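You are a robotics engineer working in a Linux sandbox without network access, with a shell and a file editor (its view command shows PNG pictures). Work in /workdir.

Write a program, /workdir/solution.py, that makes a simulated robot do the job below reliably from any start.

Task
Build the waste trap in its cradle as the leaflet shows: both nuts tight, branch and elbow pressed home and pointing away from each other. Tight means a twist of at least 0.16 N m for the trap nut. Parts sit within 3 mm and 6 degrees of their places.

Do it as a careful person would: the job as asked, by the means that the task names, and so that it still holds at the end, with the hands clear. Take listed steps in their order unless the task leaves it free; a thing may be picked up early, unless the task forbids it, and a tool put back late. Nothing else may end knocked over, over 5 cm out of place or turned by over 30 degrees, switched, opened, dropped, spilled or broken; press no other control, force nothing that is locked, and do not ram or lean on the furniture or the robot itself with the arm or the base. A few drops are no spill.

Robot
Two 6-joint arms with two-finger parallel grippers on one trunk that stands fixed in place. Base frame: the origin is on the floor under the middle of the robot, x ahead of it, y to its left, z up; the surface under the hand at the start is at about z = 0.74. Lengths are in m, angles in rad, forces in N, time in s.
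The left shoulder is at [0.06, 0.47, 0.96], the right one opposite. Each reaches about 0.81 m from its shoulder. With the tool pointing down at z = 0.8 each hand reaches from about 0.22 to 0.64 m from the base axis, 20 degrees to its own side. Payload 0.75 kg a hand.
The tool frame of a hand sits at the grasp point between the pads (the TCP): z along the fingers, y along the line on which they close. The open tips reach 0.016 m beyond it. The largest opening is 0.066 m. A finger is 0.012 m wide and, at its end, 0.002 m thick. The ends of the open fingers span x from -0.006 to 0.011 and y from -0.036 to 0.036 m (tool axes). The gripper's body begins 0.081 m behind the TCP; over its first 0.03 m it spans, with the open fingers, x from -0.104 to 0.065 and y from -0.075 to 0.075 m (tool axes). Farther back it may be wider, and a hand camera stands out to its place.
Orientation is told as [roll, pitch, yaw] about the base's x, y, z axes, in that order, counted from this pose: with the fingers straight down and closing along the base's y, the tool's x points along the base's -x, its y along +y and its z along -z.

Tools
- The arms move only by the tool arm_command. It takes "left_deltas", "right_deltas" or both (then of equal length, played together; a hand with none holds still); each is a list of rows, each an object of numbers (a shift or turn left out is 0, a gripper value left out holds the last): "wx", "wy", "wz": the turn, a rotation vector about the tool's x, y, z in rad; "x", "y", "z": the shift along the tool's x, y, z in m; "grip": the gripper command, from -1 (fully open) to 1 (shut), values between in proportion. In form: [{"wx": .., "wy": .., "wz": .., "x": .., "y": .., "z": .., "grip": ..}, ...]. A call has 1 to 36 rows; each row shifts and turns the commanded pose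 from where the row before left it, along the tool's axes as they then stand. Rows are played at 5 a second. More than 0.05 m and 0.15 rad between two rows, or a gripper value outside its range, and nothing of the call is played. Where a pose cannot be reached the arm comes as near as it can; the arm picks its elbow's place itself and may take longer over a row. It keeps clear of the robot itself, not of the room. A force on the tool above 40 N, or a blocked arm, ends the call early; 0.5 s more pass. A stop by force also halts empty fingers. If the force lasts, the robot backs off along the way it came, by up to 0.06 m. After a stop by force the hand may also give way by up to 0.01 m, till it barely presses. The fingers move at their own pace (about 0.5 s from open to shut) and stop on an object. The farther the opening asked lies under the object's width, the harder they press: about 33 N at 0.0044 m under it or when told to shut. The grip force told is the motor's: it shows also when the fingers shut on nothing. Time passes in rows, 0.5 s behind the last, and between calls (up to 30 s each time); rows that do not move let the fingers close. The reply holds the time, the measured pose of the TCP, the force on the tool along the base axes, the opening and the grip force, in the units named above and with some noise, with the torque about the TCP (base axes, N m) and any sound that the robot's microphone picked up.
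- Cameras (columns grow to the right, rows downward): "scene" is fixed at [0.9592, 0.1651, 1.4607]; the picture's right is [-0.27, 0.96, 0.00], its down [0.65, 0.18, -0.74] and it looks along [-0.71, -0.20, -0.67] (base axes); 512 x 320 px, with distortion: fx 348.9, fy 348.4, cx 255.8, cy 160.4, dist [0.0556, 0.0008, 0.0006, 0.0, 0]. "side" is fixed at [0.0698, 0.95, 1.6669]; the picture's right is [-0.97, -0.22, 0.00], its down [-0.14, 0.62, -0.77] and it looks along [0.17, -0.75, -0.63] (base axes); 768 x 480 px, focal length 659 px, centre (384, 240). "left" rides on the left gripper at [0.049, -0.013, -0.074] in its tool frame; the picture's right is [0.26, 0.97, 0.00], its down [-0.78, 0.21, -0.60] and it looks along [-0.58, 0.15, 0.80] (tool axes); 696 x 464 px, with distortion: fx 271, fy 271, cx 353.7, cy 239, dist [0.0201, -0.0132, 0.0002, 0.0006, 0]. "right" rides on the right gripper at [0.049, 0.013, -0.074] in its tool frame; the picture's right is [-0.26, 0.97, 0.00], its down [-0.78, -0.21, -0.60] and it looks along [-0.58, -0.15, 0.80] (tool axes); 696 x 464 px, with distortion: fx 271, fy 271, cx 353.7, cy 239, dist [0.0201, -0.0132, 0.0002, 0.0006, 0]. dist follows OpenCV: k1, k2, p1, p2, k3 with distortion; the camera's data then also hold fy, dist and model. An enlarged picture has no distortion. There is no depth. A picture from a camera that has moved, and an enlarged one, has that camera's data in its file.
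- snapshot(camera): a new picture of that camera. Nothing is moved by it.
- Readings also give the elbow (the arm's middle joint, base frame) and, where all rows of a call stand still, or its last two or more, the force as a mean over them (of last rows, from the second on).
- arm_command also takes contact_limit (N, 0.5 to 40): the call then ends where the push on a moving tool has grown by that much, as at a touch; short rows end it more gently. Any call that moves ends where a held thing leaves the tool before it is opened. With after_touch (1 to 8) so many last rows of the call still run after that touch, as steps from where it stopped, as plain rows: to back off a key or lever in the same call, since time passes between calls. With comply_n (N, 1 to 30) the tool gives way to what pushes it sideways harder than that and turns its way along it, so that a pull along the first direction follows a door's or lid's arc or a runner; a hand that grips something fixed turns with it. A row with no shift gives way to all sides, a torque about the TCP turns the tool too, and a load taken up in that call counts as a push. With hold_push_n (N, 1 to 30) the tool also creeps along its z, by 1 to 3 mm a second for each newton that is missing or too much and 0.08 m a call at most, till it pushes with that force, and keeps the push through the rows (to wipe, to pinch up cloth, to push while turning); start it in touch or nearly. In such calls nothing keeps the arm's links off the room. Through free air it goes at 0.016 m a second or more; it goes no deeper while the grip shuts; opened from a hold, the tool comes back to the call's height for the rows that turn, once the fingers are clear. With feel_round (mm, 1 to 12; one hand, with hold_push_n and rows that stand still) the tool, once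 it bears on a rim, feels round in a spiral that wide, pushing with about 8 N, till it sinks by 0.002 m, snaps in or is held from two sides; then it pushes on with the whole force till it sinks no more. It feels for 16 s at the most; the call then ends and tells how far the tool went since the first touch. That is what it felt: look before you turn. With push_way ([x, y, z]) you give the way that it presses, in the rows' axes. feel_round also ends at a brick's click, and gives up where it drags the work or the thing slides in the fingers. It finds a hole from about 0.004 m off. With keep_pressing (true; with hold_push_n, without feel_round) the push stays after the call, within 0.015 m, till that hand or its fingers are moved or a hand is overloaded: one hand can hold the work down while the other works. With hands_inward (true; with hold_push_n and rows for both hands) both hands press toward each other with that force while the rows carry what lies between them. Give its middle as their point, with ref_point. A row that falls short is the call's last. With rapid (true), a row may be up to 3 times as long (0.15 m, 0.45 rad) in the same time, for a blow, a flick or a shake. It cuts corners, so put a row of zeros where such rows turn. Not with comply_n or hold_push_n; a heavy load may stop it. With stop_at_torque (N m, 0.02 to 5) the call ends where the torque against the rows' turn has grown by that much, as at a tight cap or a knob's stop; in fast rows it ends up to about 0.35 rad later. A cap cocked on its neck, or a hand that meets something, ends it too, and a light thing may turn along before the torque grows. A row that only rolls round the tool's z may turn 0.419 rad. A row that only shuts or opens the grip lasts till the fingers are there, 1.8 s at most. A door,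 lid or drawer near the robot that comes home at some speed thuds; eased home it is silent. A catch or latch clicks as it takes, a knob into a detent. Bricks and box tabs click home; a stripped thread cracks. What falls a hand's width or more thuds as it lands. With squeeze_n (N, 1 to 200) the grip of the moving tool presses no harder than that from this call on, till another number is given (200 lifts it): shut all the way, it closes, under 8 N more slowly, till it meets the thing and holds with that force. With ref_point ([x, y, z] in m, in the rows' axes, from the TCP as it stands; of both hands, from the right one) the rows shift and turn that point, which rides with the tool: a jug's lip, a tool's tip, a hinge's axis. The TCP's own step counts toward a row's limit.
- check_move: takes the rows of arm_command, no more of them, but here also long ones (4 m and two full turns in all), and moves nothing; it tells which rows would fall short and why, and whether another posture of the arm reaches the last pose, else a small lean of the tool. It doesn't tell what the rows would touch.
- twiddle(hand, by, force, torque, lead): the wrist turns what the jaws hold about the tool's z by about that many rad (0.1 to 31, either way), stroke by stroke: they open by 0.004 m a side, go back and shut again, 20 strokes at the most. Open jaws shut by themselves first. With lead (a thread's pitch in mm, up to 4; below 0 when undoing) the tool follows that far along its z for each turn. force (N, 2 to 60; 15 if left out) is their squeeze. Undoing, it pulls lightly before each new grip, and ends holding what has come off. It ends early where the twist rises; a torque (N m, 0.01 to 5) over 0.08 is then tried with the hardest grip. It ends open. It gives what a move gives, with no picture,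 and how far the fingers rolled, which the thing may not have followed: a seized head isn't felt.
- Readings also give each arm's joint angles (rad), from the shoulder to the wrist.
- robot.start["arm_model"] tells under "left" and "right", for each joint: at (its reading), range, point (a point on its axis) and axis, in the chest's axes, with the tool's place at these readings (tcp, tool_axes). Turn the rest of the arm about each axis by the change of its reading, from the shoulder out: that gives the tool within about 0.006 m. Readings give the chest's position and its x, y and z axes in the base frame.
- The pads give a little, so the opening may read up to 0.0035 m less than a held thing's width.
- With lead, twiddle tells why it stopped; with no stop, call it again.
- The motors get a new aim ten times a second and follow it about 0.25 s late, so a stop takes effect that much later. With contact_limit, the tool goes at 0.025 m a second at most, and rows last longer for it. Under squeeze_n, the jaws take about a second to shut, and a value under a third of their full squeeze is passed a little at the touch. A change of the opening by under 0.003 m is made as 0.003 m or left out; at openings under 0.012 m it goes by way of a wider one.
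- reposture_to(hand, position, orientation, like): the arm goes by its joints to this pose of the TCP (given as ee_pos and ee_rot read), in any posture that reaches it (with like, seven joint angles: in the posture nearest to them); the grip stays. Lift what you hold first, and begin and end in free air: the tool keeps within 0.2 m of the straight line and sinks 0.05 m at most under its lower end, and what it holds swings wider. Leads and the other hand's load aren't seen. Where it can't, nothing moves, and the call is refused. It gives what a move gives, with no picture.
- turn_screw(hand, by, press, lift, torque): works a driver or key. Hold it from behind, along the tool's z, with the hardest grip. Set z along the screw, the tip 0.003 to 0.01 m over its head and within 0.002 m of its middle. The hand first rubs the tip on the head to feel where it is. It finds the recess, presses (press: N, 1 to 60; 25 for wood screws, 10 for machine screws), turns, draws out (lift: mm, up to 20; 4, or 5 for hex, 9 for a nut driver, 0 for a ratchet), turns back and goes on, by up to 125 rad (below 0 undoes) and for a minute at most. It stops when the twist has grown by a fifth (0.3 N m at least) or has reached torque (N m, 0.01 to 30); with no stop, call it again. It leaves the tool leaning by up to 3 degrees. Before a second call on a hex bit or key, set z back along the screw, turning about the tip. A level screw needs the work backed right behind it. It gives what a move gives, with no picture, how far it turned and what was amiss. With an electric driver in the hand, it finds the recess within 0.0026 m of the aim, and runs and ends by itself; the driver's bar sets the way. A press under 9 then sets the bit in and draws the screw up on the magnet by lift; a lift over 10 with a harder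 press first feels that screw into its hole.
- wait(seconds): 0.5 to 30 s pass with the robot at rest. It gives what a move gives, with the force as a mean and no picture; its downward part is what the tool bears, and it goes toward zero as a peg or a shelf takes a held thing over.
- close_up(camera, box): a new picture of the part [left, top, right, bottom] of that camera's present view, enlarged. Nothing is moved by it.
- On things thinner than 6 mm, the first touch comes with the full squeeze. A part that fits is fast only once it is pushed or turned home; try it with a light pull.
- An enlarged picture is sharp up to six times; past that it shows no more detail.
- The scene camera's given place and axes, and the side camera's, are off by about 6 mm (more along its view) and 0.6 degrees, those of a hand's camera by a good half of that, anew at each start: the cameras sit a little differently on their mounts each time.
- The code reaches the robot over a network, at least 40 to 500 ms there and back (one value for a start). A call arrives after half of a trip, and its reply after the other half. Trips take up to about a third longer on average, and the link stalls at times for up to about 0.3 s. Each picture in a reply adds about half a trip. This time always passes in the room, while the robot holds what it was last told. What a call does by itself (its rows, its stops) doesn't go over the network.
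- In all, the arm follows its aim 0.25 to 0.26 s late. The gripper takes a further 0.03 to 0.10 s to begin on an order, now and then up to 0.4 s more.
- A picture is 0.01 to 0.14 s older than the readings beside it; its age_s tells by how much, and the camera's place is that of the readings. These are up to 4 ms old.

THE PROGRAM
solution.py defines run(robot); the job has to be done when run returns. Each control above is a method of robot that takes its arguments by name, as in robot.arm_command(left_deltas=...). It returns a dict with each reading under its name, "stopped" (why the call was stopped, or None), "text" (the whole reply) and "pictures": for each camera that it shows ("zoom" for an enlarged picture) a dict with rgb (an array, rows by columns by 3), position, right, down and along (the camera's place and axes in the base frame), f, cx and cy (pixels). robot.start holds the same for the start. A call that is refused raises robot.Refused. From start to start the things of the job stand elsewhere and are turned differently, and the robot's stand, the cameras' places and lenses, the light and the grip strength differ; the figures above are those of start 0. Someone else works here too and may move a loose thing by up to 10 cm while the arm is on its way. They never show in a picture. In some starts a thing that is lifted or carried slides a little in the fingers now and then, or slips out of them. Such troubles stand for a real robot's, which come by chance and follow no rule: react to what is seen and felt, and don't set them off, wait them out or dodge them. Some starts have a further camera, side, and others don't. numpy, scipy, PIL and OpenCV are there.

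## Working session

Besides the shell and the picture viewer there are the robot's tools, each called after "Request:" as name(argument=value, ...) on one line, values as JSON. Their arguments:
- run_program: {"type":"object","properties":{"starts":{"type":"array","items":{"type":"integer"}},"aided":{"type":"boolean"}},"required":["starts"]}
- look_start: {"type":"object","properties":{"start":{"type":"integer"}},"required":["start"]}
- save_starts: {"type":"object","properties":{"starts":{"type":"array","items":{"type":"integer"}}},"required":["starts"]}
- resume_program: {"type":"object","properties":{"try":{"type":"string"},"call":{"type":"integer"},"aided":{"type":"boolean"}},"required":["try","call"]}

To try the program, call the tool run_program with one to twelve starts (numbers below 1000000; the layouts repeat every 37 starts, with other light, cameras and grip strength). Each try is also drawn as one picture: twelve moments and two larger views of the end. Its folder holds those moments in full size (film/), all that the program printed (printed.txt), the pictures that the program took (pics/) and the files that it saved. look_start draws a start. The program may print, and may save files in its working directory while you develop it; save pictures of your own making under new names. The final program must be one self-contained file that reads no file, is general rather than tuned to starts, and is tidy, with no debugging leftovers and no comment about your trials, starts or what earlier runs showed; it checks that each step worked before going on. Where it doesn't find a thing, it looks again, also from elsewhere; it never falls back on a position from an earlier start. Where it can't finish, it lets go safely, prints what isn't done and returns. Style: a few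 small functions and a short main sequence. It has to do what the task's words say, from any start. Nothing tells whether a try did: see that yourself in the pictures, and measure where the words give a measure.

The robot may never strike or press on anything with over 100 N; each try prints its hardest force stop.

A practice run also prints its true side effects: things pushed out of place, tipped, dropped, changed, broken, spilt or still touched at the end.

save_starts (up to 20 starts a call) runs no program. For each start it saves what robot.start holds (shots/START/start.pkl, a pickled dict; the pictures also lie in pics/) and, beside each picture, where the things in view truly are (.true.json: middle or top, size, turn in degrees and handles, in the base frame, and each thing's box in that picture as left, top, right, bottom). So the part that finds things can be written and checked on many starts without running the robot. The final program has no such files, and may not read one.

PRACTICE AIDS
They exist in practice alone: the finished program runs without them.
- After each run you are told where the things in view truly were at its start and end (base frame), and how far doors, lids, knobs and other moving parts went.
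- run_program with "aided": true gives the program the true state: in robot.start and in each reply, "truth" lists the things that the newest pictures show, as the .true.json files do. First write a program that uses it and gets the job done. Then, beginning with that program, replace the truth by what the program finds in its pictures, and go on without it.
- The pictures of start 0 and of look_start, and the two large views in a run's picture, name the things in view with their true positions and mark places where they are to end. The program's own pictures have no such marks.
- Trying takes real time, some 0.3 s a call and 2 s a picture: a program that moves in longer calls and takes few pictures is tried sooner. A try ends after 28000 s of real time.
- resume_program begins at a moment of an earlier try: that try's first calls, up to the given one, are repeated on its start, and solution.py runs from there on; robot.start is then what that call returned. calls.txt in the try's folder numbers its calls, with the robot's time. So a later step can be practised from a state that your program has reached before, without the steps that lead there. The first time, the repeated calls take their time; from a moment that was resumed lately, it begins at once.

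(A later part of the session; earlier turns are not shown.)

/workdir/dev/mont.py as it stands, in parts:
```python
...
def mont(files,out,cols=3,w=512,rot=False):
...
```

Request:
run_program(starts=[87,88,90,91,92,93,95,96,98,99,100,101], aided=false)

```text
start 87: the program ran to its end; ended at 1078 s after 699 calls; force stops 0; side effects: none; picture: runs/045_start87/film.png
truly, at the start (base frame, m): long pipe middle [0.559, 0.125, 0.81], turned -28.0 degrees; sealing washer middle [0.34, 0.15, 0.771], turned -90.0 degrees; short pipe middle [0.361, -0.043, 0.794], turned -176.0 degrees; sealing washer middle [0.34, -0.15, 0.771], turned -90.0 degrees; trap nut middle [0.265, 0.245, 0.769], turned 97.0 degrees; appliance branch middle [0.506, 0.268, 0.782], turned -27.0 degrees; trap nut middle [0.304, -0.335, 0.769], turned -13.0 degrees; outlet elbow middle [0.359, -0.209, 0.782], turned -134.0 degrees; trap bend middle [0.45, 0.0, 0.811], turned -90.0 degrees; waste trap board middle [0.41, 0.0, 0.782], turned -90.0 degrees; leaflet middle [0.74, -0.064, 0.873], turned -79.0 degrees
truly, at the end (base frame, m): long pipe middle [0.451, 0.045, 0.885], turned -48.0 degrees; sealing washer middle [0.45, 0.045, 0.866], turned -70.0 degrees; short pipe middle [0.45, -0.045, 0.869], turned -133.0 degrees; sealing washer middle [0.45, -0.045, 0.866], turned -35.0 degrees; trap nut middle [0.45, 0.045, 0.863], turned -125.0 degrees; appliance branch middle [0.45, 0.062, 0.95], turned -90.0 degrees; trap nut middle [0.45, -0.045, 0.863], turned -133.0 degrees; outlet elbow middle [0.45, -0.055, 0.92], turned -89.0 degrees

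start 88: the program ran to its end; ended at 1130 s after 639 calls; force stops 0; side effects: none; picture: runs/045_start88/film.png
truly, at the start (base frame, m): long pipe middle [0.306, 0.357, 0.81], turned 170.0 degrees; sealing washer middle [0.29, 0.2, 0.771], turned -90.0 degrees; short pipe middle [0.484, 0.136, 0.794], turned 133.0 degrees; sealing washer middle [0.29, -0.1, 0.771], turned -90.0 degrees; trap nut middle [0.275, 0.067, 0.769], turned -83.0 degrees; appliance branch middle [0.487, 0.005, 0.777], turned -81.0 degrees; trap nut middle [0.383, -0.091, 0.769], turned -113.0 degrees; outlet elbow middle [0.444, -0.184, 0.781], turned -7.0 degrees; trap bend middle [0.4, 0.05, 0.811], turned -90.0 degrees; waste trap board middle [0.36, 0.05, 0.782], turned -90.0 degrees; leaflet middle [0.67, 0.155, 0.873], turned -83.0 degrees
truly, at the end (base frame, m): long pipe middle [0.4, 0.096, 0.885], turned -142.0 degrees; sealing washer middle [0.4, 0.095, 0.866], turned -119.0 degrees; short pipe middle [0.4, 0.006, 0.869], turned -154.0 degrees; sealing washer middle [0.4, 0.005, 0.866], turned -178.0 degrees; trap nut middle [0.4, 0.096, 0.863], turned -8.0 degrees; appliance branch middle [0.399, 0.112, 0.95], turned -89.0 degrees; trap nut middle [0.4, 0.006, 0.863], turned -120.0 degrees; outlet elbow middle [0.4, -0.004, 0.92], turned -92.0 degrees
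trouble elbow it has slipped out of the fingers

start 90: the program ran to its end; ended at 33 s after 31 calls; force stops 0; side effects: none; picture: runs/045_start90/film.png
truly, at the start (base frame, m): long pipe middle [0.397, 0.278, 0.81], turned -8.0 degrees; sealing washer middle [0.34, 0.15, 0.771], turned -90.0 degrees; short pipe middle [0.411, -0.181, 0.794], turned 130.0 degrees; sealing washer middle [0.34, -0.15, 0.771], turned -90.0 degrees; trap nut middle [0.265, 0.051, 0.769], turned -46.0 degrees; appliance branch middle [0.517, 0.234, 0.777], turned 59.0 degrees; trap nut middle [0.516, -0.365, 0.763], turned -159.0 degrees; outlet elbow middle [0.552, -0.299, 0.782], turned 31.0 degrees; trap bend middle [0.45, 0.0, 0.811], turned -90.0 degrees; waste trap board middle [0.41, 0.0, 0.782], turned -90.0 degrees
truly, at the end (base frame, m): long pipe middle [0.397, 0.278, 0.81], turned -8.0 degrees; sealing washer middle [0.34, 0.15, 0.771], turned -90.0 degrees; short pipe middle [0.411, -0.181, 0.794], turned 130.0 degrees; sealing washer middle [0.34, -0.15, 0.771], turned -90.0 degrees; trap nut middle [0.265, 0.051, 0.769], turned -46.0 degrees; appliance branch middle [0.517, 0.234, 0.777], turned 59.0 degrees; trap nut middle [0.516, -0.365, 0.763], turned -159.0 degrees; outlet elbow middle [0.552, -0.299, 0.782], turned 31.0 degrees
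Not done: long pipe (the bend is nowhere to be seen), short pipe, first washer, second washer, first nut, second nut, branch, elbow

start 91: the program ran to its end; ended at 1050 s after 703 calls; force stops 0; side effects: none; picture: runs/045_start91/film.png
truly, at the start (base frame, m): long pipe middle [0.293, 0.28, 0.81], turned 135.0 degrees; sealing washer middle [0.29, 0.2, 0.771], turned -90.0 degrees; short pipe middle [0.356, -0.142, 0.794], turned -11.0 degrees; sealing washer middle [0.29, -0.1, 0.771], turned -90.0 degrees; trap nut middle [0.507, 0.041, 0.769], turned -10.0 degrees; appliance branch middle [0.472, 0.314, 0.777], turned -91.0 degrees; trap nut middle [0.225, -0.203, 0.769], turned 41.0 degrees; outlet elbow middle [0.298, 0.097, 0.782], turned -118.0 degrees; trap bend middle [0.4, 0.05, 0.811], turned -90.0 degrees; waste trap board middle [0.36, 0.05, 0.782], turned -90.0 degrees; leaflet middle [0.679, 0.002, 0.873], turned -82.0 degrees
truly, at the end (base frame, m): long pipe middle [0.401, 0.096, 0.885], turned 132.0 degrees; sealing washer middle [0.401, 0.096, 0.866], turned 29.0 degrees; short pipe middle [0.4, 0.006, 0.869], turned 34.0 degrees; sealing washer middle [0.401, 0.006, 0.866], turned 163.0 degrees; trap nut middle [0.401, 0.096, 0.863], turned -34.0 degrees; appliance branch middle [0.401, 0.113, 0.95], turned -92.0 degrees; trap nut middle [0.4, 0.006, 0.863], turned -102.0 degrees; outlet elbow middle [0.4, -0.004, 0.92], turned -92.0 degrees

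start 92: the program ran to its end; ended at 960 s after 571 calls; force stops 2, the hardest at 51 N; side effects: none; picture: runs/045_start92/film.png
truly, at the start (base frame, m): long pipe middle [0.228, 0.054, 0.81], turned 172.0 degrees; sealing washer middle [0.29, 0.3, 0.771], turned -90.0 degrees; short pipe middle [0.377, 0.012, 0.794], turned 61.0 degrees; sealing washer middle [0.29, 0.0, 0.771], turned -90.0 degrees; trap nut middle [0.502, 0.159, 0.769], turned 162.0 degrees; appliance branch middle [0.47, 0.459, 0.777], turned 153.0 degrees; trap nut middle [0.253, -0.105, 0.769], turned -105.0 degrees; outlet elbow middle [0.238, 0.148, 0.782], turned -53.0 degrees; trap bend middle [0.4, 0.15, 0.811], turned -90.0 degrees; waste trap board middle [0.36, 0.15, 0.782], turned -90.0 degrees
truly, at the end (base frame, m): long pipe middle [0.4, 0.195, 0.885], turned -178.0 degrees; sealing washer middle [0.477, 0.155, 0.777], turned -13.0 degrees; short pipe middle [0.401, 0.105, 0.869], turned -58.0 degrees; sealing washer middle [0.4, 0.195, 0.866], turned -90.0 degrees; trap nut middle [0.504, 0.159, 0.769], turned 162.0 degrees; appliance branch middle [0.47, 0.459, 0.778], turned 153.0 degrees; trap nut middle [0.253, -0.105, 0.769], turned -105.0 degrees; outlet elbow middle [0.238, 0.148, 0.782], turned -53.0 degrees; trap bend middle [0.4, 0.15, 0.811], turned -90.0 degrees
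trouble washer it has slipped out of the fingers
trouble washer the hand met something
trouble washer the hand met something
trouble washer the fingers do not get to their place
trouble washer the fingers do not get to their place
trouble washer the fingers do not get to their place
trouble washer the fingers do not get to their place
Not done: second washer (the fingers do not get to their place), first nut, second nut, branch, elbow

start 93: the program ran to its end; ended at 1227 s after 697 calls; force stops 0; side effects: none; picture: runs/045_start93/film.png
truly, at the start (base frame, m): long pipe middle [0.28, -0.011, 0.81], turned 69.0 degrees; sealing washer middle [0.29, 0.15, 0.771], turned -90.0 degrees; short pipe middle [0.209, -0.074, 0.794], turned -84.0 degrees; sealing washer middle [0.29, -0.15, 0.771], turned -90.0 degrees; trap nut middle [0.378, 0.312, 0.769], turned 31.0 degrees; appliance branch middle [0.477, 0.299, 0.777], turned 81.0 degrees; trap nut middle [0.235, -0.298, 0.769], turned 65.0 degrees; outlet elbow middle [0.524, -0.18, 0.782], turned 62.0 degrees; trap bend middle [0.4, 0.0, 0.811], turned -90.0 degrees; waste trap board middle [0.36, 0.0, 0.782], turned -90.0 degrees; leaflet middle [0.686, 0.047, 0.873], turned -90.0 degrees
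truly, at the end (base frame, m): long pipe middle [0.399, 0.046, 0.885], turned -109.0 degrees; sealing washer middle [0.4, 0.046, 0.866], turned 141.0 degrees; short pipe middle [0.4, -0.044, 0.869], turned -88.0 degrees; sealing washer middle [0.4, -0.044, 0.866], turned -90.0 degrees; trap nut middle [0.4, -0.044, 0.863], turned 158.0 degrees; appliance branch middle [0.4, 0.062, 0.95], turned -91.0 degrees; trap nut middle [0.4, 0.046, 0.863], turned -6.0 degrees; outlet elbow middle [0.4, -0.054, 0.92], turned -87.0 degrees

start 95: the program ran to its end; ended at 1288 s after 644 calls; force stops 0; side effects: none; picture: runs/045_start95/film.png
truly, at the start (base frame, m): long pipe middle [0.433, -0.063, 0.81], turned -87.0 degrees; sealing washer middle [0.29, 0.2, 0.771], turned -90.0 degrees; short pipe middle [0.486, -0.239, 0.794], turned -90.0 degrees; sealing washer middle [0.29, -0.1, 0.771], turned -90.0 degrees; trap nut middle [0.228, 0.043, 0.769], turned 98.0 degrees; appliance branch middle [0.496, 0.345, 0.777], turned 12.0 degrees; trap nut middle [0.344, -0.166, 0.769], turned -177.0 degrees; outlet elbow middle [0.228, -0.291, 0.78], turned -73.0 degrees; trap bend middle [0.4, 0.05, 0.811], turned -90.0 degrees; waste trap board middle [0.36, 0.05, 0.782], turned -90.0 degrees; leaflet middle [0.679, -0.001, 0.873], turned -90.0 degrees
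truly, at the end (base frame, m): long pipe middle [0.4, 0.096, 0.885], turned -82.0 degrees; sealing washer middle [0.4, 0.096, 0.866], turned 6.0 degrees; short pipe middle [0.401, 0.006, 0.869], turned 25.0 degrees; sealing washer middle [0.401, 0.006, 0.866], turned -157.0 degrees; trap nut middle [0.4, 0.096, 0.863], turned -5.0 degrees; appliance branch middle [0.4, 0.112, 0.95], turned -91.0 degrees; trap nut middle [0.4, 0.006, 0.863], turned -147.0 degrees; outlet elbow middle [0.4, -0.004, 0.92], turned -90.0 degrees
trouble short it is no longer where it was

start 96: the program ran to its end; ended at 2089 s after 1358 calls; force stops 0; side effects: none; picture: runs/045_start96/film.png
truly, at the start (base frame, m): long pipe middle [0.488, 0.181, 0.81], turned 57.0 degrees; sealing washer middle [0.29, 0.1, 0.771], turned -90.0 degrees; short pipe middle [0.504, -0.074, 0.794], turned 24.0 degrees; sealing washer middle [0.29, -0.2, 0.771], turned -90.0 degrees; trap nut middle [0.392, 0.095, 0.769], turned 101.0 degrees; appliance branch middle [0.376, 0.244, 0.777], turned 78.0 degrees; trap nut middle [0.24, -0.287, 0.769], turned -12.0 degrees; outlet elbow middle [0.242, -0.063, 0.782], turned -173.0 degrees; trap bend middle [0.4, -0.05, 0.811], turned -90.0 degrees; waste trap board middle [0.36, -0.05, 0.782], turned -90.0 degrees; leaflet middle [0.675, -0.04, 0.873], turned -85.0 degrees
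truly, at the end (base frame, m): long pipe middle [0.4, -0.006, 0.885], turned 52.0 degrees; sealing washer middle [0.4, -0.006, 0.866], turned -53.0 degrees; short pipe middle [0.4, -0.095, 0.869], turned 23.0 degrees; sealing washer middle [0.4, -0.095, 0.866], turned -85.0 degrees; trap nut middle [0.4, -0.006, 0.863], turned 84.0 degrees; appliance branch middle [0.4, 0.011, 0.95], turned -90.0 degrees; trap nut middle [0.4, -0.096, 0.863], turned -60.0 degrees; outlet elbow middle [0.556, -0.086, 0.762], turned -42.0 degrees
trouble elbow it does not find its seat
trouble elbow it is nowhere to be seen
trouble elbow it is nowhere to be seen
trouble elbow it is nowhere to be seen
trouble elbow it is nowhere to be seen
Not done: elbow (it is nowhere to be seen)

start 98: the program ran to its end; ended at 1257 s after 649 calls; force stops 0; side effects: none; picture: runs/045_start98/film.png
truly, at the start (base frame, m): long pipe middle [0.373, 0.17, 0.81], turned -70.0 degrees; sealing washer middle [0.29, 0.15, 0.771], turned -90.0 degrees; short pipe middle [0.499, -0.244, 0.794], turned 142.0 degrees; sealing washer middle [0.29, -0.15, 0.771], turned -90.0 degrees; trap nut middle [0.497, 0.145, 0.769], turned -15.0 degrees; appliance branch middle [0.533, 0.302, 0.772], turned -176.0 degrees; trap nut middle [0.36, -0.344, 0.769], turned 50.0 degrees; outlet elbow middle [0.262, 0.019, 0.782], turned 148.0 degrees; trap bend middle [0.4, 0.0, 0.811], turned -90.0 degrees; waste trap board middle [0.36, 0.0, 0.782], turned -90.0 degrees; leaflet middle [0.667, -0.012, 0.873], turned -95.0 degrees
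truly, at the end (base frame, m): long pipe middle [0.4, 0.045, 0.885], turned -89.0 degrees; sealing washer middle [0.4, 0.045, 0.866], turned -110.0 degrees; short pipe middle [0.4, -0.044, 0.869], turned 142.0 degrees; sealing washer middle [0.4, -0.044, 0.866], turned -62.0 degrees; trap nut middle [0.4, 0.046, 0.863], turned 28.0 degrees; appliance branch middle [0.4, 0.062, 0.95], turned -89.0 degrees; trap nut middle [0.4, -0.044, 0.863], turned 50.0 degrees; outlet elbow middle [0.4, -0.054, 0.92], turned -88.0 degrees

start 99: the program ran to its end; ended at 1747 s after 883 calls; force stops 0; side effects: trap short is still touched; picture: runs/045_start99/film.png
truly, at the start (base frame, m): long pipe middle [0.653, 0.174, 0.81], turned 147.0 degrees; sealing washer middle [0.44, 0.2, 0.771], turned -90.0 degrees; short pipe middle [0.395, -0.231, 0.794], turned 40.0 degrees; sealing washer middle [0.44, -0.1, 0.771], turned -90.0 degrees; trap nut middle [0.431, 0.334, 0.769], turned 165.0 degrees; appliance branch middle [0.525, 0.367, 0.777], turned -53.0 degrees; trap nut middle [0.42, 0.04, 0.769], turned 179.0 degrees; outlet elbow middle [0.528, -0.233, 0.781], turned 101.0 degrees; trap bend middle [0.55, 0.05, 0.811], turned -90.0 degrees; waste trap board middle [0.51, 0.05, 0.782], turned -90.0 degrees
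truly, at the end (base frame, m): long pipe middle [0.55, 0.096, 0.885], turned 135.0 degrees; sealing washer middle [0.44, 0.2, 0.771], turned -90.0 degrees; short pipe middle [0.085, 0.148, 0.066], turned -129.0 degrees; sealing washer middle [0.44, -0.1, 0.771], turned -90.0 degrees; trap nut middle [0.431, 0.334, 0.769], turned 165.0 degrees; appliance branch middle [0.525, 0.367, 0.777], turned -53.0 degrees; trap nut middle [0.42, 0.04, 0.769], turned 179.0 degrees; outlet elbow middle [0.528, -0.233, 0.781], turned 101.0 degrees
trouble short it is nowhere to be seen
trouble short it is nowhere to be seen
trouble short it is nowhere to be seen
trouble short it is nowhere to be seen
Not done: short pipe (it is nowhere to be seen), first washer, second washer, first nut, second nut, branch, elbow

start 100: the program ran to its end; ended at 1514 s after 832 calls; force stops 0; side effects: none; picture: runs/045_start100/film.png
truly, at the start (base frame, m): long pipe middle [0.329, 0.124, 0.81], turned 45.0 degrees; sealing washer middle [0.29, 0.2, 0.771], turned -90.0 degrees; short pipe middle [0.231, 0.057, 0.794], turned -60.0 degrees; sealing washer middle [0.29, -0.1, 0.771], turned -90.0 degrees; trap nut middle [0.503, 0.087, 0.769], turned -85.0 degrees; appliance branch middle [0.309, 0.355, 0.777], turned 17.0 degrees; trap nut middle [0.289, -0.024, 0.769], turned -127.0 degrees; outlet elbow middle [0.425, -0.347, 0.762], turned -68.0 degrees; trap bend middle [0.4, 0.05, 0.811], turned -90.0 degrees; waste trap board middle [0.36, 0.05, 0.782], turned -90.0 degrees
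truly, at the end (base frame, m): long pipe middle [0.4, 0.096, 0.885], turned 47.0 degrees; sealing washer middle [0.4, 0.095, 0.866], turned -127.0 degrees; short pipe middle [0.401, 0.006, 0.869], turned -63.0 degrees; sealing washer middle [0.401, 0.006, 0.866], turned -173.0 degrees; trap nut middle [0.401, 0.096, 0.863], turned -101.0 degrees; appliance branch middle [0.401, 0.112, 0.95], turned -92.0 degrees; trap nut middle [0.401, 0.006, 0.863], turned -175.0 degrees; outlet elbow middle [0.401, -0.004, 0.92], turned -90.0 degrees
trouble nut it does not find its seat

start 101: the program ran to its end; ended at 516 s after 317 calls; force stops 0; side effects: none; picture: runs/045_start101/film.png
truly, at the start (base frame, m): long pipe middle [0.333, 0.433, 0.81], turned 58.0 degrees; sealing washer middle [0.34, 0.25, 0.771], turned -90.0 degrees; short pipe middle [0.28, -0.106, 0.794], turned 2.0 degrees; sealing washer middle [0.34, -0.05, 0.771], turned -90.0 degrees; trap nut middle [0.428, 0.25, 0.769], turned -79.0 degrees; appliance branch middle [0.434, 0.402, 0.777], turned 142.0 degrees; trap nut middle [0.336, 0.055, 0.769], turned 124.0 degrees; outlet elbow middle [0.397, -0.106, 0.782], turned -21.0 degrees; trap bend middle [0.45, 0.1, 0.811], turned -90.0 degrees; waste trap board middle [0.41, 0.1, 0.782], turned -90.0 degrees
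truly, at the end (base frame, m): long pipe middle [0.451, 0.145, 0.885], turned 60.0 degrees; sealing washer middle [0.34, 0.253, 0.771], turned -100.0 degrees; short pipe middle [0.45, 0.056, 0.869], turned 37.0 degrees; sealing washer middle [0.345, -0.052, 0.771], turned -78.0 degrees; trap nut middle [0.428, 0.25, 0.769], turned -79.0 degrees; appliance branch middle [0.434, 0.402, 0.777], turned 142.0 degrees; trap nut middle [0.336, 0.055, 0.769], turned 124.0 degrees; outlet elbow middle [0.397, -0.106, 0.782], turned -21.0 degrees
trouble washer the fingers did not close on it
trouble washer the fingers did not close on it
trouble washer the fingers did not close on it
trouble washer it has slipped out of the fingers
trouble washer the fingers did not close on it
Not done: first washer (the fingers did not close on it), second washer, first nut, second nut, branch, elbow
```

```bash
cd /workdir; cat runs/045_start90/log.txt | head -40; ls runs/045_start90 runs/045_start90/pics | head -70
```

```text
find bend 0.8121821315072654 0.5915750915750916 [ 0.44 -0.    0.86]
   # 4 bend
find bend 0.807170927650825 0.5851648351648352 [ 0.44 -0.    0.86]
   # 5 bend
find bend 0.4545329219848549 0.7206132879045997 [ 0.43 -0.    0.86]
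   # 6 bend
find bend 0.8207881655217604 0.5851648351648352 [ 0.44 -0.    0.86]
   # 7 bend
find bend 0.7449457813960003 0.5860805860805861 [0.45 0.01 0.87]
   # 11 bend
find bend 0.756185057575847 0.5860805860805861 [0.45 0.01 0.87]
   # 12 bend
find bend 0.7545253060620202 0.5879120879120879 [0.45 0.01 0.87]
   # 13 bend
find bend 0.17759835306531876 0.6440366972477064 [0.33 0.18 0.85]
   # 14 bend
find bend 0.23003760730119602 0.44227642276422763 [0.37 0.32 0.88]
   # 18 bend
find bend 0.3905050752819479 0.25824175824175827 [ 0.43 -0.01  0.85]
   # 19 bend
find bend 0.1923132583130242 0.5054945054945055 [0.37 0.32 0.88]
   # 20 bend
find bend 0.22378580806666176 1.0 [0.41 0.24 0.82]
   # 21 bend
find bend 0.18905291698737256 1.0 [ 0.51 -0.25  0.84]
   # 25 bend
find bend 0.18550556629805276 1.0 [ 0.51 -0.25  0.84]
   # 26 bend
find bend 0.1707064501968126 1.0 [ 0.5  -0.25  0.83]
   # 27 bend
find bend 0.19801840500241033 1.0 [ 0.51 -0.25  0.85]
   # 28 bend
clear [-1.4  -1.44 -1.43]
runs/045_start90:
calls.txt
film
film.png
log.txt
pics
printed.txt
solution.py
v004_bend.jpg
v005_bend.jpg
v006_bend.jpg
v007_bend.jpg
v011_bend.jpg
v012_bend.jpg
v013_bend.jpg
v014_bend.jpg
v018_bend.jpg
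v019_bend.jpg
v020_bend.jpg
v021_bend.jpg
v025_bend.jpg
v026_bend.jpg
v027_bend.jpg
v028_bend.jpg
views.pkl

runs/045_start90/pics:
000_left.json
000_left.png
000_right.json
000_right.png
000_scene.json
000_scene.png
000_side.json
000_side.png
003_zoom.json
003_zoom.png
004_zoom.json
004_zoom.png
006_zoom.json
006_zoom.png
007_zoom.json
007_zoom.png
008_zoom.json
008_zoom.png
012_zoom.json
012_zoom.png
013_zoom.json
013_zoom.png
014_zoom.json
014_zoom.png
015_zoom.json
015_zoom.png
016_zoom.json
016_zoom.png
020_zoom.json
020_zoom.png
021_zoom.json
021_zoom.png
022_zoom.json
022_zoom.png
023_zoom.json
023_zoom.png
024_zoom.json
024_zoom.png
028_zoom.json
028_zoom.png
029_zoom.json
029_zoom.png
030_zoom.json
```

```bash
cd /workdir; grep -n -E "fingers|calib|shut|TROUBLE|plan|FREE|== state" runs/045_start101/log.txt | cut -c1-220; for r in runs/04[45]_start*; do echo $r $(grep fingers $r/log.txt | grep -v TROUBLE | cut -c9-45); done
```

```text
4:fingers [-7.11  2.79  2.12] 500.2618987388745
11:fingers [ 3.8  -0.48  3.57] 17.85555290417926
16:calib [  8.08   4.17  -5.23 -18.11  30.81  54.01   1.69  -8.45  -2.54  17.47  13.25  30.58 445.01 102.36 866.88   2.84] 0.860084566721164
18:calib [  7.89   4.45  -5.09 -18.12  30.49  54.2    1.62  -7.89  -2.69  17.69  13.72  30.92 444.95 102.27 866.69   2.45] 0.837108368235329
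20:== state 37 calibrated
59:plan long left cost 0.5 pitch 7 lean 8 [ 0.  0. 62.] 1
62:plan long left cost 0.5 pitch 7 lean 7 [ 0.  0. 62.] 1
63:plan long left cost 0.5 pitch 7 lean 7 [ 0.  0. 62.] 1
71:shut t 191.2 tcp [327.1  432.32 829.  ] lead [-1. -1.  2. -5. -2.  2.] F [2.0, 1.7, 9.7] M [-0.04, 0.36, 0.0] gap 0.0389 33.0 
75:FREE 49.95248015456347
105:== state 119 long
106:plan short left cost 1.4 pitch -15 lean 15 [ 0.  0. 53.] 1
111:plan short left cost 1.4 pitch -15 lean 15 [ 0.  0. 53.] 1
112:plan short left cost 1.4 pitch -15 lean 15 [ 0.  0. 53.] 1
120:shut t 243.9 tcp [ 277.61 -103.81  820.39] lead [ -1.  -5. -11.   6.   0.  -6.] F [-8.2, 22.7, 1.1] M [-0.17, -0.04, 0.02] gap 0.0385 33.0 
124:FREE 41.032771990935146
162:== state 161 short
163:plan washer left cost 4.3 pitch 7 lean 8 [22.2  -0.75 14.89] 1
164:plan washer left cost 4.2 pitch 7 lean 8 [22.2  -0.75 14.89] 1
169:plan washer left cost 4.2 pitch 7 lean 8 [21.25  6.47 14.89] 1
170:plan washer left cost 4.2 pitch 7 lean 8 [21.25  6.47 14.89] 1
187:shut t 303.5 tcp [356.5  255.66 793.06] lead [  1. -18. -11.  -2.   3.   5.] F [-4.8, 3.5, -3.3] M [-0.15, -0.24, -0.08] gap 0.0 24.8 
188:TROUBLE washer the fingers did not close on it
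202:plan washer left cost 4.0 pitch 7 lean 8 [22.2  -0.75 14.89] 1
203:plan washer left cost 4.2 pitch 7 lean 8 [22.2  -0.75 14.89] 1
208:plan washer left cost 4.3 pitch 7 lean 8 [-21.25  -6.47  14.89] 1
209:plan washer left cost 4.3 pitch 7 lean 8 [-21.25  -6.47  14.89] 1
223:shut t 352.2 tcp [312.66 245.62 792.39] lead [ -8. -20.   1.   4.  -1. -12.] F [6.1, -4.0, -3.0] M [0.19, 0.22, -0.12] gap 0.0 25.7 
224:TROUBLE washer the fingers did not close on it
238:plan washer left cost 4.3 pitch 15 lean 15 [-21.44   5.75  15.09] 1
239:plan washer left cost 5.0 pitch 30 lean 30 [17.96 13.29 14.94] 1
244:plan washer left cost 4.3 pitch 15 lean 15 [-21.44   5.75  15.09] 1
245:plan washer left cost 4.3 pitch 15 lean 15 [-21.44   5.75  15.09] 1
256:shut t 396.4 tcp [313.99 256.83 791.8 ] lead [  6. -20.  -2.   1.  -0.   1.] F [5.2, -8.1, -3.1] M [0.21, 0.16, 0.09] gap 0.0 25.9 
257:TROUBLE washer the fingers did not close on it
271:plan washer left cost 4.1 pitch 15 lean 15 [21.44 -5.75 15.09] 1
272:plan washer left cost 5.0 pitch 30 lean 30 [17.96 13.29 14.94] 1
277:plan washer left cost 4.1 pitch 15 lean 15 [21.44 -5.75 15.09] 1
278:plan washer left cost 4.1 pitch 15 lean 15 [21.44 -5.75 15.09] 1
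289:shut t 441.4 tcp [357.29 243.28 791.63] lead [ -0. -22.  -1.  -3.   4.   1.] F [3.8, -2.9, -0.1] M [-0.02, -0.27, 0.02] gap 0.0015 33.2 
291:TROUBLE washer it has slipped out of the fingers
311:plan washer left cost 5.0 pitch 30 lean 30 [17.96 13.29 14.94] 1
316:plan washer left cost 5.2 pitch 7 lean 8 [16.23 15.17 14.89] 1
317:plan washer left cost 5.2 pitch 7 lean 8 [16.23 15.17 14.89] 1
334:shut t 507.4 tcp [353.38 -33.26 792.15] lead [ -1. -24.  -4.  -1.  -7.  -5.] F [-7.7, 15.2, -0.2] M [-0.3, -0.14, -0.01] gap 0.0 25.6 
335:TROUBLE washer the fingers did not close on it
runs/044_start39 [ 4.76 0.03 -2.57] 16.70290729124138 [ 4.19 -3.87 -2.77] 11.05768436728727
runs/044_start40 [-4.27 0.89 4.52] 25.63465827535400 [ 0.2 -0.44 -5.77] 12.95449550860317
runs/044_start42 [-2.9 0.59 -1.12] 27.46733781349468 [ 2.09 3.91 -1.8 ] 30.25266681203983
runs/044_start43 [ 5.05 -0. -4.94] 13.02551324008521 [-2.34 1.51 -6.44] 16.63937943953621
runs/044_start45 [ 5.06 4.18 -2.28] 11.34479569293278 [-1.88 -4.14 1.95] 16.02614668893426
runs/044_start46 [-4.58 4.75 6.34] 24.57502878553199 [-0.23 -0.89 -0.27] 11.20283753758650
runs/044_start47 [ 1.93 0.46 -6.85] 9.169274381477571 [ 0.9 -3.51 -4.96] 10.81605316241506
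runs/044_start48 [-3.74 5.11 -0.88] 15.27547499884636 [-0.96 -1.12 -2.71] 12.54980130712373
runs/044_start49 [ 0.42 1.16 -2.7 ] 39.21357831392305 [ 5.07 -0.04 -7.98] 12.41365968346573
runs/044_start57 [ 3.15 -2.85 -8.31] 31.28139713763433 [ 0.33 -4.91 4.2 ] 12.28108221810000
runs/044_start60 [-3.56 -1.17 3.11] 19.62988785853509 [-3.4 -0.98 1.3 ] 13.99286072083709
runs/044_start67 [-0.78 3.01 -2.79] 12.86980491264714 [ 2.79 0.28 -5.96] 17.16940536541214
runs/045_start100 [ 7.02 -2.91 -4.54] 21.71548798357901 [-2.91 -3.61 3.65] 21.05646196645757
runs/045_start101 [-7.11 2.79 2.12] 500.2618987388745 [ 3.8 -0.48 3.57] 17.85555290417926
runs/045_start87 [ 0.45 -1.02 -0.48] 14.51946074165129 [ 1.61 -1.86 -6.59] 9.525643295776103
runs/045_start88 [ 1.45 -1.46 -2.07] 47.1927718552616 [-0.99 -0.19 4.65] 20.22253033921752
runs/045_start90
runs/045_start91 [-3.47 3.09 4.28] 18.44567035403137 [ 8.14 2.17 -5.91] 19.074016339685
runs/045_start92 [ 5.23 5.69 -0.84] 16.43946935383460 [-2.8 -2.32 3.37] 24.39700630636774
runs/045_start93 [ 2.99 2.43 -5.96] 12.22368261574487 [ 2.31 -4.15 -3.51] 16.68307633655102
runs/045_start95 [ 1.35 3.23 -0.74] 22.77780804589212 [-4.78 -0.44 7.83] 16.85546594964601
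runs/045_start96 [-1.42 1.24 0.81] 12.5433269868205 [-1.37 -0.67 -1.04] 10.91719955841888
runs/045_start98 [-2.73 -2.79 2.46] 23.05349065806951 [ 3.29 -4.41 -0.96] 9.167648755577856
runs/045_start99 [ 1.45 -0.83 -1.53] 32.25210536922311 [ 1. -3.06 -1.6 ] 9.183433864397417
```

```bash
cd /workdir; cat dev/mont.py | head -30; head -24 runs/045_start101/calls.txt | cut -c1-150; python3 dev/mont.py /tmp/a.png 2 690 runs/045_start90/v004_bend.jpg runs/045_start90/v011_bend.jpg runs/045_start90/pics/003_zoom.png runs/045_start90/pics/012_zoom.png; ls runs/045_start101/pics | grep png | head -20
```

```text
import sys,cv2,numpy as np
def mont(files,out,cols=3,w=512,rot=False):
    ims=[]
    for f in files:
        im=cv2.imread(f) if isinstance(f,str) else f
        if rot: im=im[::-1,::-1].copy()
        h=int(w*2/3); s=min(w/im.shape[1],h/im.shape[0]); im=cv2.resize(im,None,fx=s,fy=s,interpolation=cv2.INTER_AREA)
        c=np.zeros((h,w,3),np.uint8); c[:im.shape[0],:im.shape[1]]=im[:h,:w]
        if isinstance(f,str): cv2.putText(c,f.split('/')[-1][:-4],(3,12),0,0.45,(0,255,255),1)
        ims.append(c)
    while len(ims)%cols: ims.append(np.zeros_like(ims[0]))
    cv2.imwrite(out,np.vstack([np.hstack(ims[i:i+cols]) for i in range(0,len(ims),cols)]))
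if __name__=='__main__':
    mont(sys.argv[4:],sys.argv[1],int(sys.argv[2]),int(sys.argv[3]))
1 2.5 s reposture_to
2 3.9 s reposture_to
3 4.1 s close_up
4 5.3 s close_up
5 7.1 s reposture_to
6 7.3 s close_up
7 7.6 s close_up
8 10.3 s reposture_to
9 10.5 s close_up
10 11.0 s close_up
11 14.6 s reposture_to
12 14.8 s close_up
13 18.8 s reposture_to
14 19.0 s close_up
15 23.2 s reposture_to
16 23.5 s close_up
17 26.2 s reposture_to
18 26.4 s close_up
19 29.3 s reposture_to
20 31.5 s reposture_to
21 31.8 s close_up
22 32.1 s close_up
23 35.0 s reposture_to
24 35.2 s close_up
000_left.png
000_right.png
000_scene.png
000_side.png
003_zoom.png
004_zoom.png
007_zoom.png
008_zoom.png
010_zoom.png
012_zoom.png
014_zoom.png
017_zoom.png
019_zoom.png
022_zoom.png
026_zoom.png
027_zoom.png
029_zoom.png
030_zoom.png
035_zoom.png
038_zoom.png
```

View /tmp/a.png

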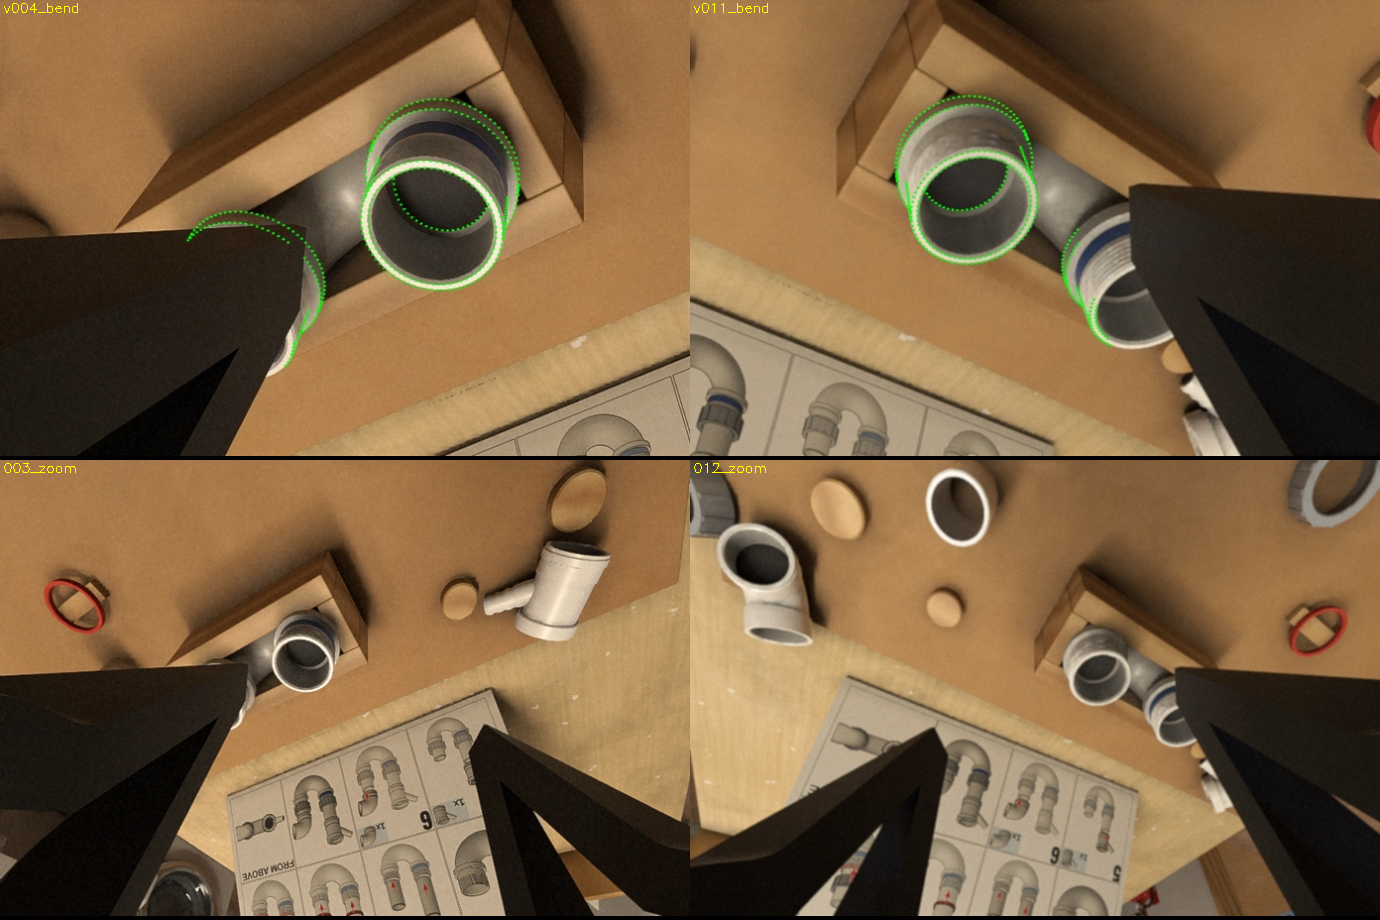

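```bash
cd /workdir; python3 - <<'EOF'
import cv2,numpy as np,sys
sys.path.insert(0,'dev')
from mont import mont
R='runs/045_start101/pics/'
ims=[cv2.imread(R+f) for f in ('007_zoom.png','010_zoom.png')]
bright=np.max([cv2.GaussianBlur(i.max(2),(0,0),1) for i in ims],axis=0)
dark=bright<.42*np.percentile(bright,75); print(np.percentile(bright,75))
mont([*ims,cv2.cvtColor(bright,cv2.COLOR_GRAY2BGR),cv2.cvtColor(np.uint8(dark)*255,cv2.COLOR_GRAY2BGR)],'/tmp/a.png',2,690)
EOF
ls runs/045_start101/pics | grep -E '^0(0|1)'
```

```text
193.0
000_left.json
000_left.png
000_right.json
000_right.png
000_scene.json
000_scene.png
000_side.json
000_side.png
003_zoom.json
003_zoom.png
004_zoom.json
004_zoom.png
007_zoom.json
007_zoom.png
008_zoom.json
008_zoom.png
010_zoom.json
010_zoom.png
012_zoom.json
012_zoom.png
014_zoom.json
014_zoom.png
017_zoom.json
017_zoom.png
019_zoom.json
019_zoom.png
```

View /tmp/a.png

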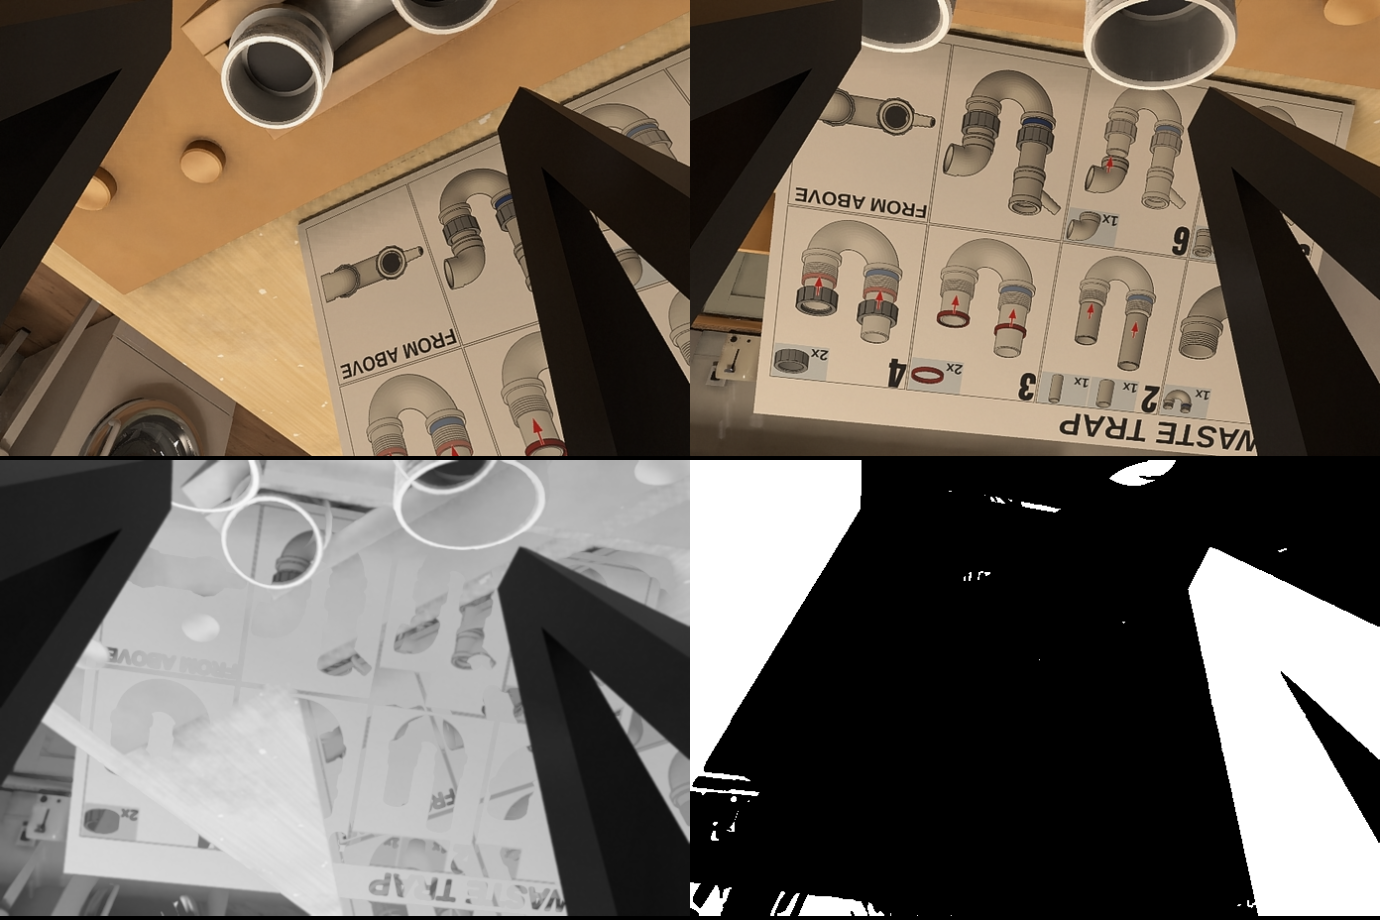

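```bash
cd /workdir; cat dev/lg.sh; cat dev/vw.py; grep -n -E "== state|TROUBLE|STOP|JUMP|RELAY|plan|shut|carry|DRAW|down" runs/045_start99/log.txt | cut -c1-200 | head -30
```

```text
#!/bin/bash
# lg.sh RUN FROM TO : compact log between picture call numbers
awk -v a=$2 -v b=$3 '/^   # /{n=$2; if(n>=a&&n<=b) printf " #%s\n", n; next} n>=a-1 && n<b {printf "%s | ", $0}' runs/$1/log.txt | sed 's/lead \[[^]]*\]//g; s/np.float64//g' | tr -s ' ' | cut -c1-${4:-260}
# offline access to the views of a run: V=views('031_start10'); v,things,known=V(870)
import sys,glob,os,pickle,json,re
sys.path.insert(0,'/workdir/dev')
exec(''.join(open(f).read() for f in sorted(glob.glob('/workdir/src/*.py'))))
np.set_printoptions(precision=2,suppress=True,linewidth=200)
NAMES={LONG_PIPE:'long',SHORT_PIPE:'short',WASHER:'washer',NUT:'nut',BRANCH:'branch',ELBOW:'elbow',BEND:'bend'}
SH={v:k for k,v in NAMES.items()}
def log(*a): print(*a)
def draw(*a,**k): pass
def views(run):
    d='/workdir/runs/'+run
    calls=[int(l.split()[0]) for l in open(d+'/calls.txt') if 'close_up' in l]
    pics=sorted(glob.glob(d+'/pics/*_zoom.png'),key=lambda f:int(os.path.basename(f).split('_')[0]))
    pic=dict(zip(calls[len(calls)-len(pics):],pics)); recs={}
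    f=open(d+'/views.pkl','rb')
    while True:
        try: r=pickle.load(f)
        except EOFError: break
        recs[r['n']]=r
    ref={}; c=0
    for l in open(d+'/log.txt'):
        c+=l.startswith('REFUSED') and int(run[:3])<=42
        if l.startswith('   #'): ref[int(l.split()[1])]=c
    off=next(o for o in range(3000) if all(n+o-ref[n] in pic for n in recs)); pic={n:pic[n+off-ref[n]] for n in recs}
    def get(n):
        r=recs[n]; rgb=cv2.imread(pic[n])[...,::-1].copy()
        v=View(dict(rgb=rgb,f=r['f'],cx=r['centre'][0]+.5,cy=r['centre'][1]+.5),r['at'],(),r['tint'])
        v.free=np.unpackbits(r['free'])[:v.free.size].reshape(v.free.shape)
        return v,[Thing(SH[a],T) for a,T in r['things']],[Thing(SH[a],T) for a,T in r['known']]
    get.pic=pic; get.recs=recs
    return get
def paint(view,things,others=(),col=(0,255,0)):
    im=view.rgb[...,::-1].copy()
    for th in things:
        P,_=view.visible(th,[o for o in [*things,*others] if o is not th])
        for u in view.project(apply(th.at,P)): cv2.circle(im,tuple(np.rint(u*16).astype(int)),12,col,-1,cv2.LINE_AA,4)
    return im
from mont import mont
if __name__=='__main__':   # vw.py RUN cols width n... : montage of raw pictures
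    V=views(sys.argv[1]); mont([V.pic[int(n)] for n in sys.argv[4:]],'/tmp/m.png',int(sys.argv[2]),int(sys.argv[3]))
22:== state 37 calibrated
90:plan long left cost 1.8 pitch -30 lean 30 [ 0.  0. 62.] 1
93:plan long left cost 1.8 pitch -30 lean 30 [ 0.  0. 84.] 1
94:plan long left cost 1.8 pitch -30 lean 30 [ 0.  0. 84.] 1
102:shut t 307.4 tcp [654.6  174.3  847.56] lead [  1.  -6. -14.  -4.   4.   7.] F [-3.9, 1.8, 2.6] M [0.12, 0.23, 0.03] gap 0.0388 28.6 
103:DRAW IN [0. 0. 0.] 12 [24.25 24.25 24.25 24.25 24.25 24.25 24.25 24.25 24.25 24.25 24.25 24.25]
107:carry 0 0.0 1 lean 30 yaw 0
126:down t 325.0 tcp [548.87  97.01 921.71] lead [ 4. -4. -5.  2. -2. -1.] F [1.3, -2.1, 4.7] M [0.14, 0.22, 0.01] gap 0.0385 28.5 
132:== state 148 long
135:plan short right cost 0.5 pitch 15 lean 15 [ 0.  0. 53.] 1
136:plan short right cost 0.5 pitch 15 lean 15 [ 0.  0. 53.] 1
137:plan short right cost 0.6 pitch 22 lean 22 [ 0.  0. 53.] 1
138:plan short right cost 0.5 pitch 15 lean 15 [ 0.  0. 53.] 1
139:RELAY 2 [-0.16 -0.02 -0.1 ]
140:plan short right cost 0.5 pitch 15 lean 15 [ 0.  0. 53.] 1
148:shut t 363.9 tcp [ 399.51 -231.88  817.67] lead [ -2.   2. -15.  -7.   5.   7.] F [-4.3, -2.3, 3.5] M [-0.2, 0.25, -0.11] gap 0.0384 28.4 
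149:DRAW IN [15.95 11.64  0.  ] 12 [30.42 30.87 31.32 31.77 32.22 32.66 33.11 33.56 34.01 34.46 34.91 35.36]
153:carry 0 0.0 1 lean 15 yaw 30
156:put down t 375.4 tcp [400.12  35.28 841.55] lead [ 1. 33.  9. 10. -4.  3.] F [7.7, 14.3, 25.2] M [-0.61, 0.31, -0.13] gap 0.0385 29.1 
159:plan short right cost 2.7 pitch 52 lean 53 [ 0.  0. 53.] 1
272:TROUBLE short it is nowhere to be seen
392:TROUBLE short it is nowhere to be seen
512:TROUBLE short it is nowhere to be seen
635:TROUBLE short it is nowhere to be seen
```

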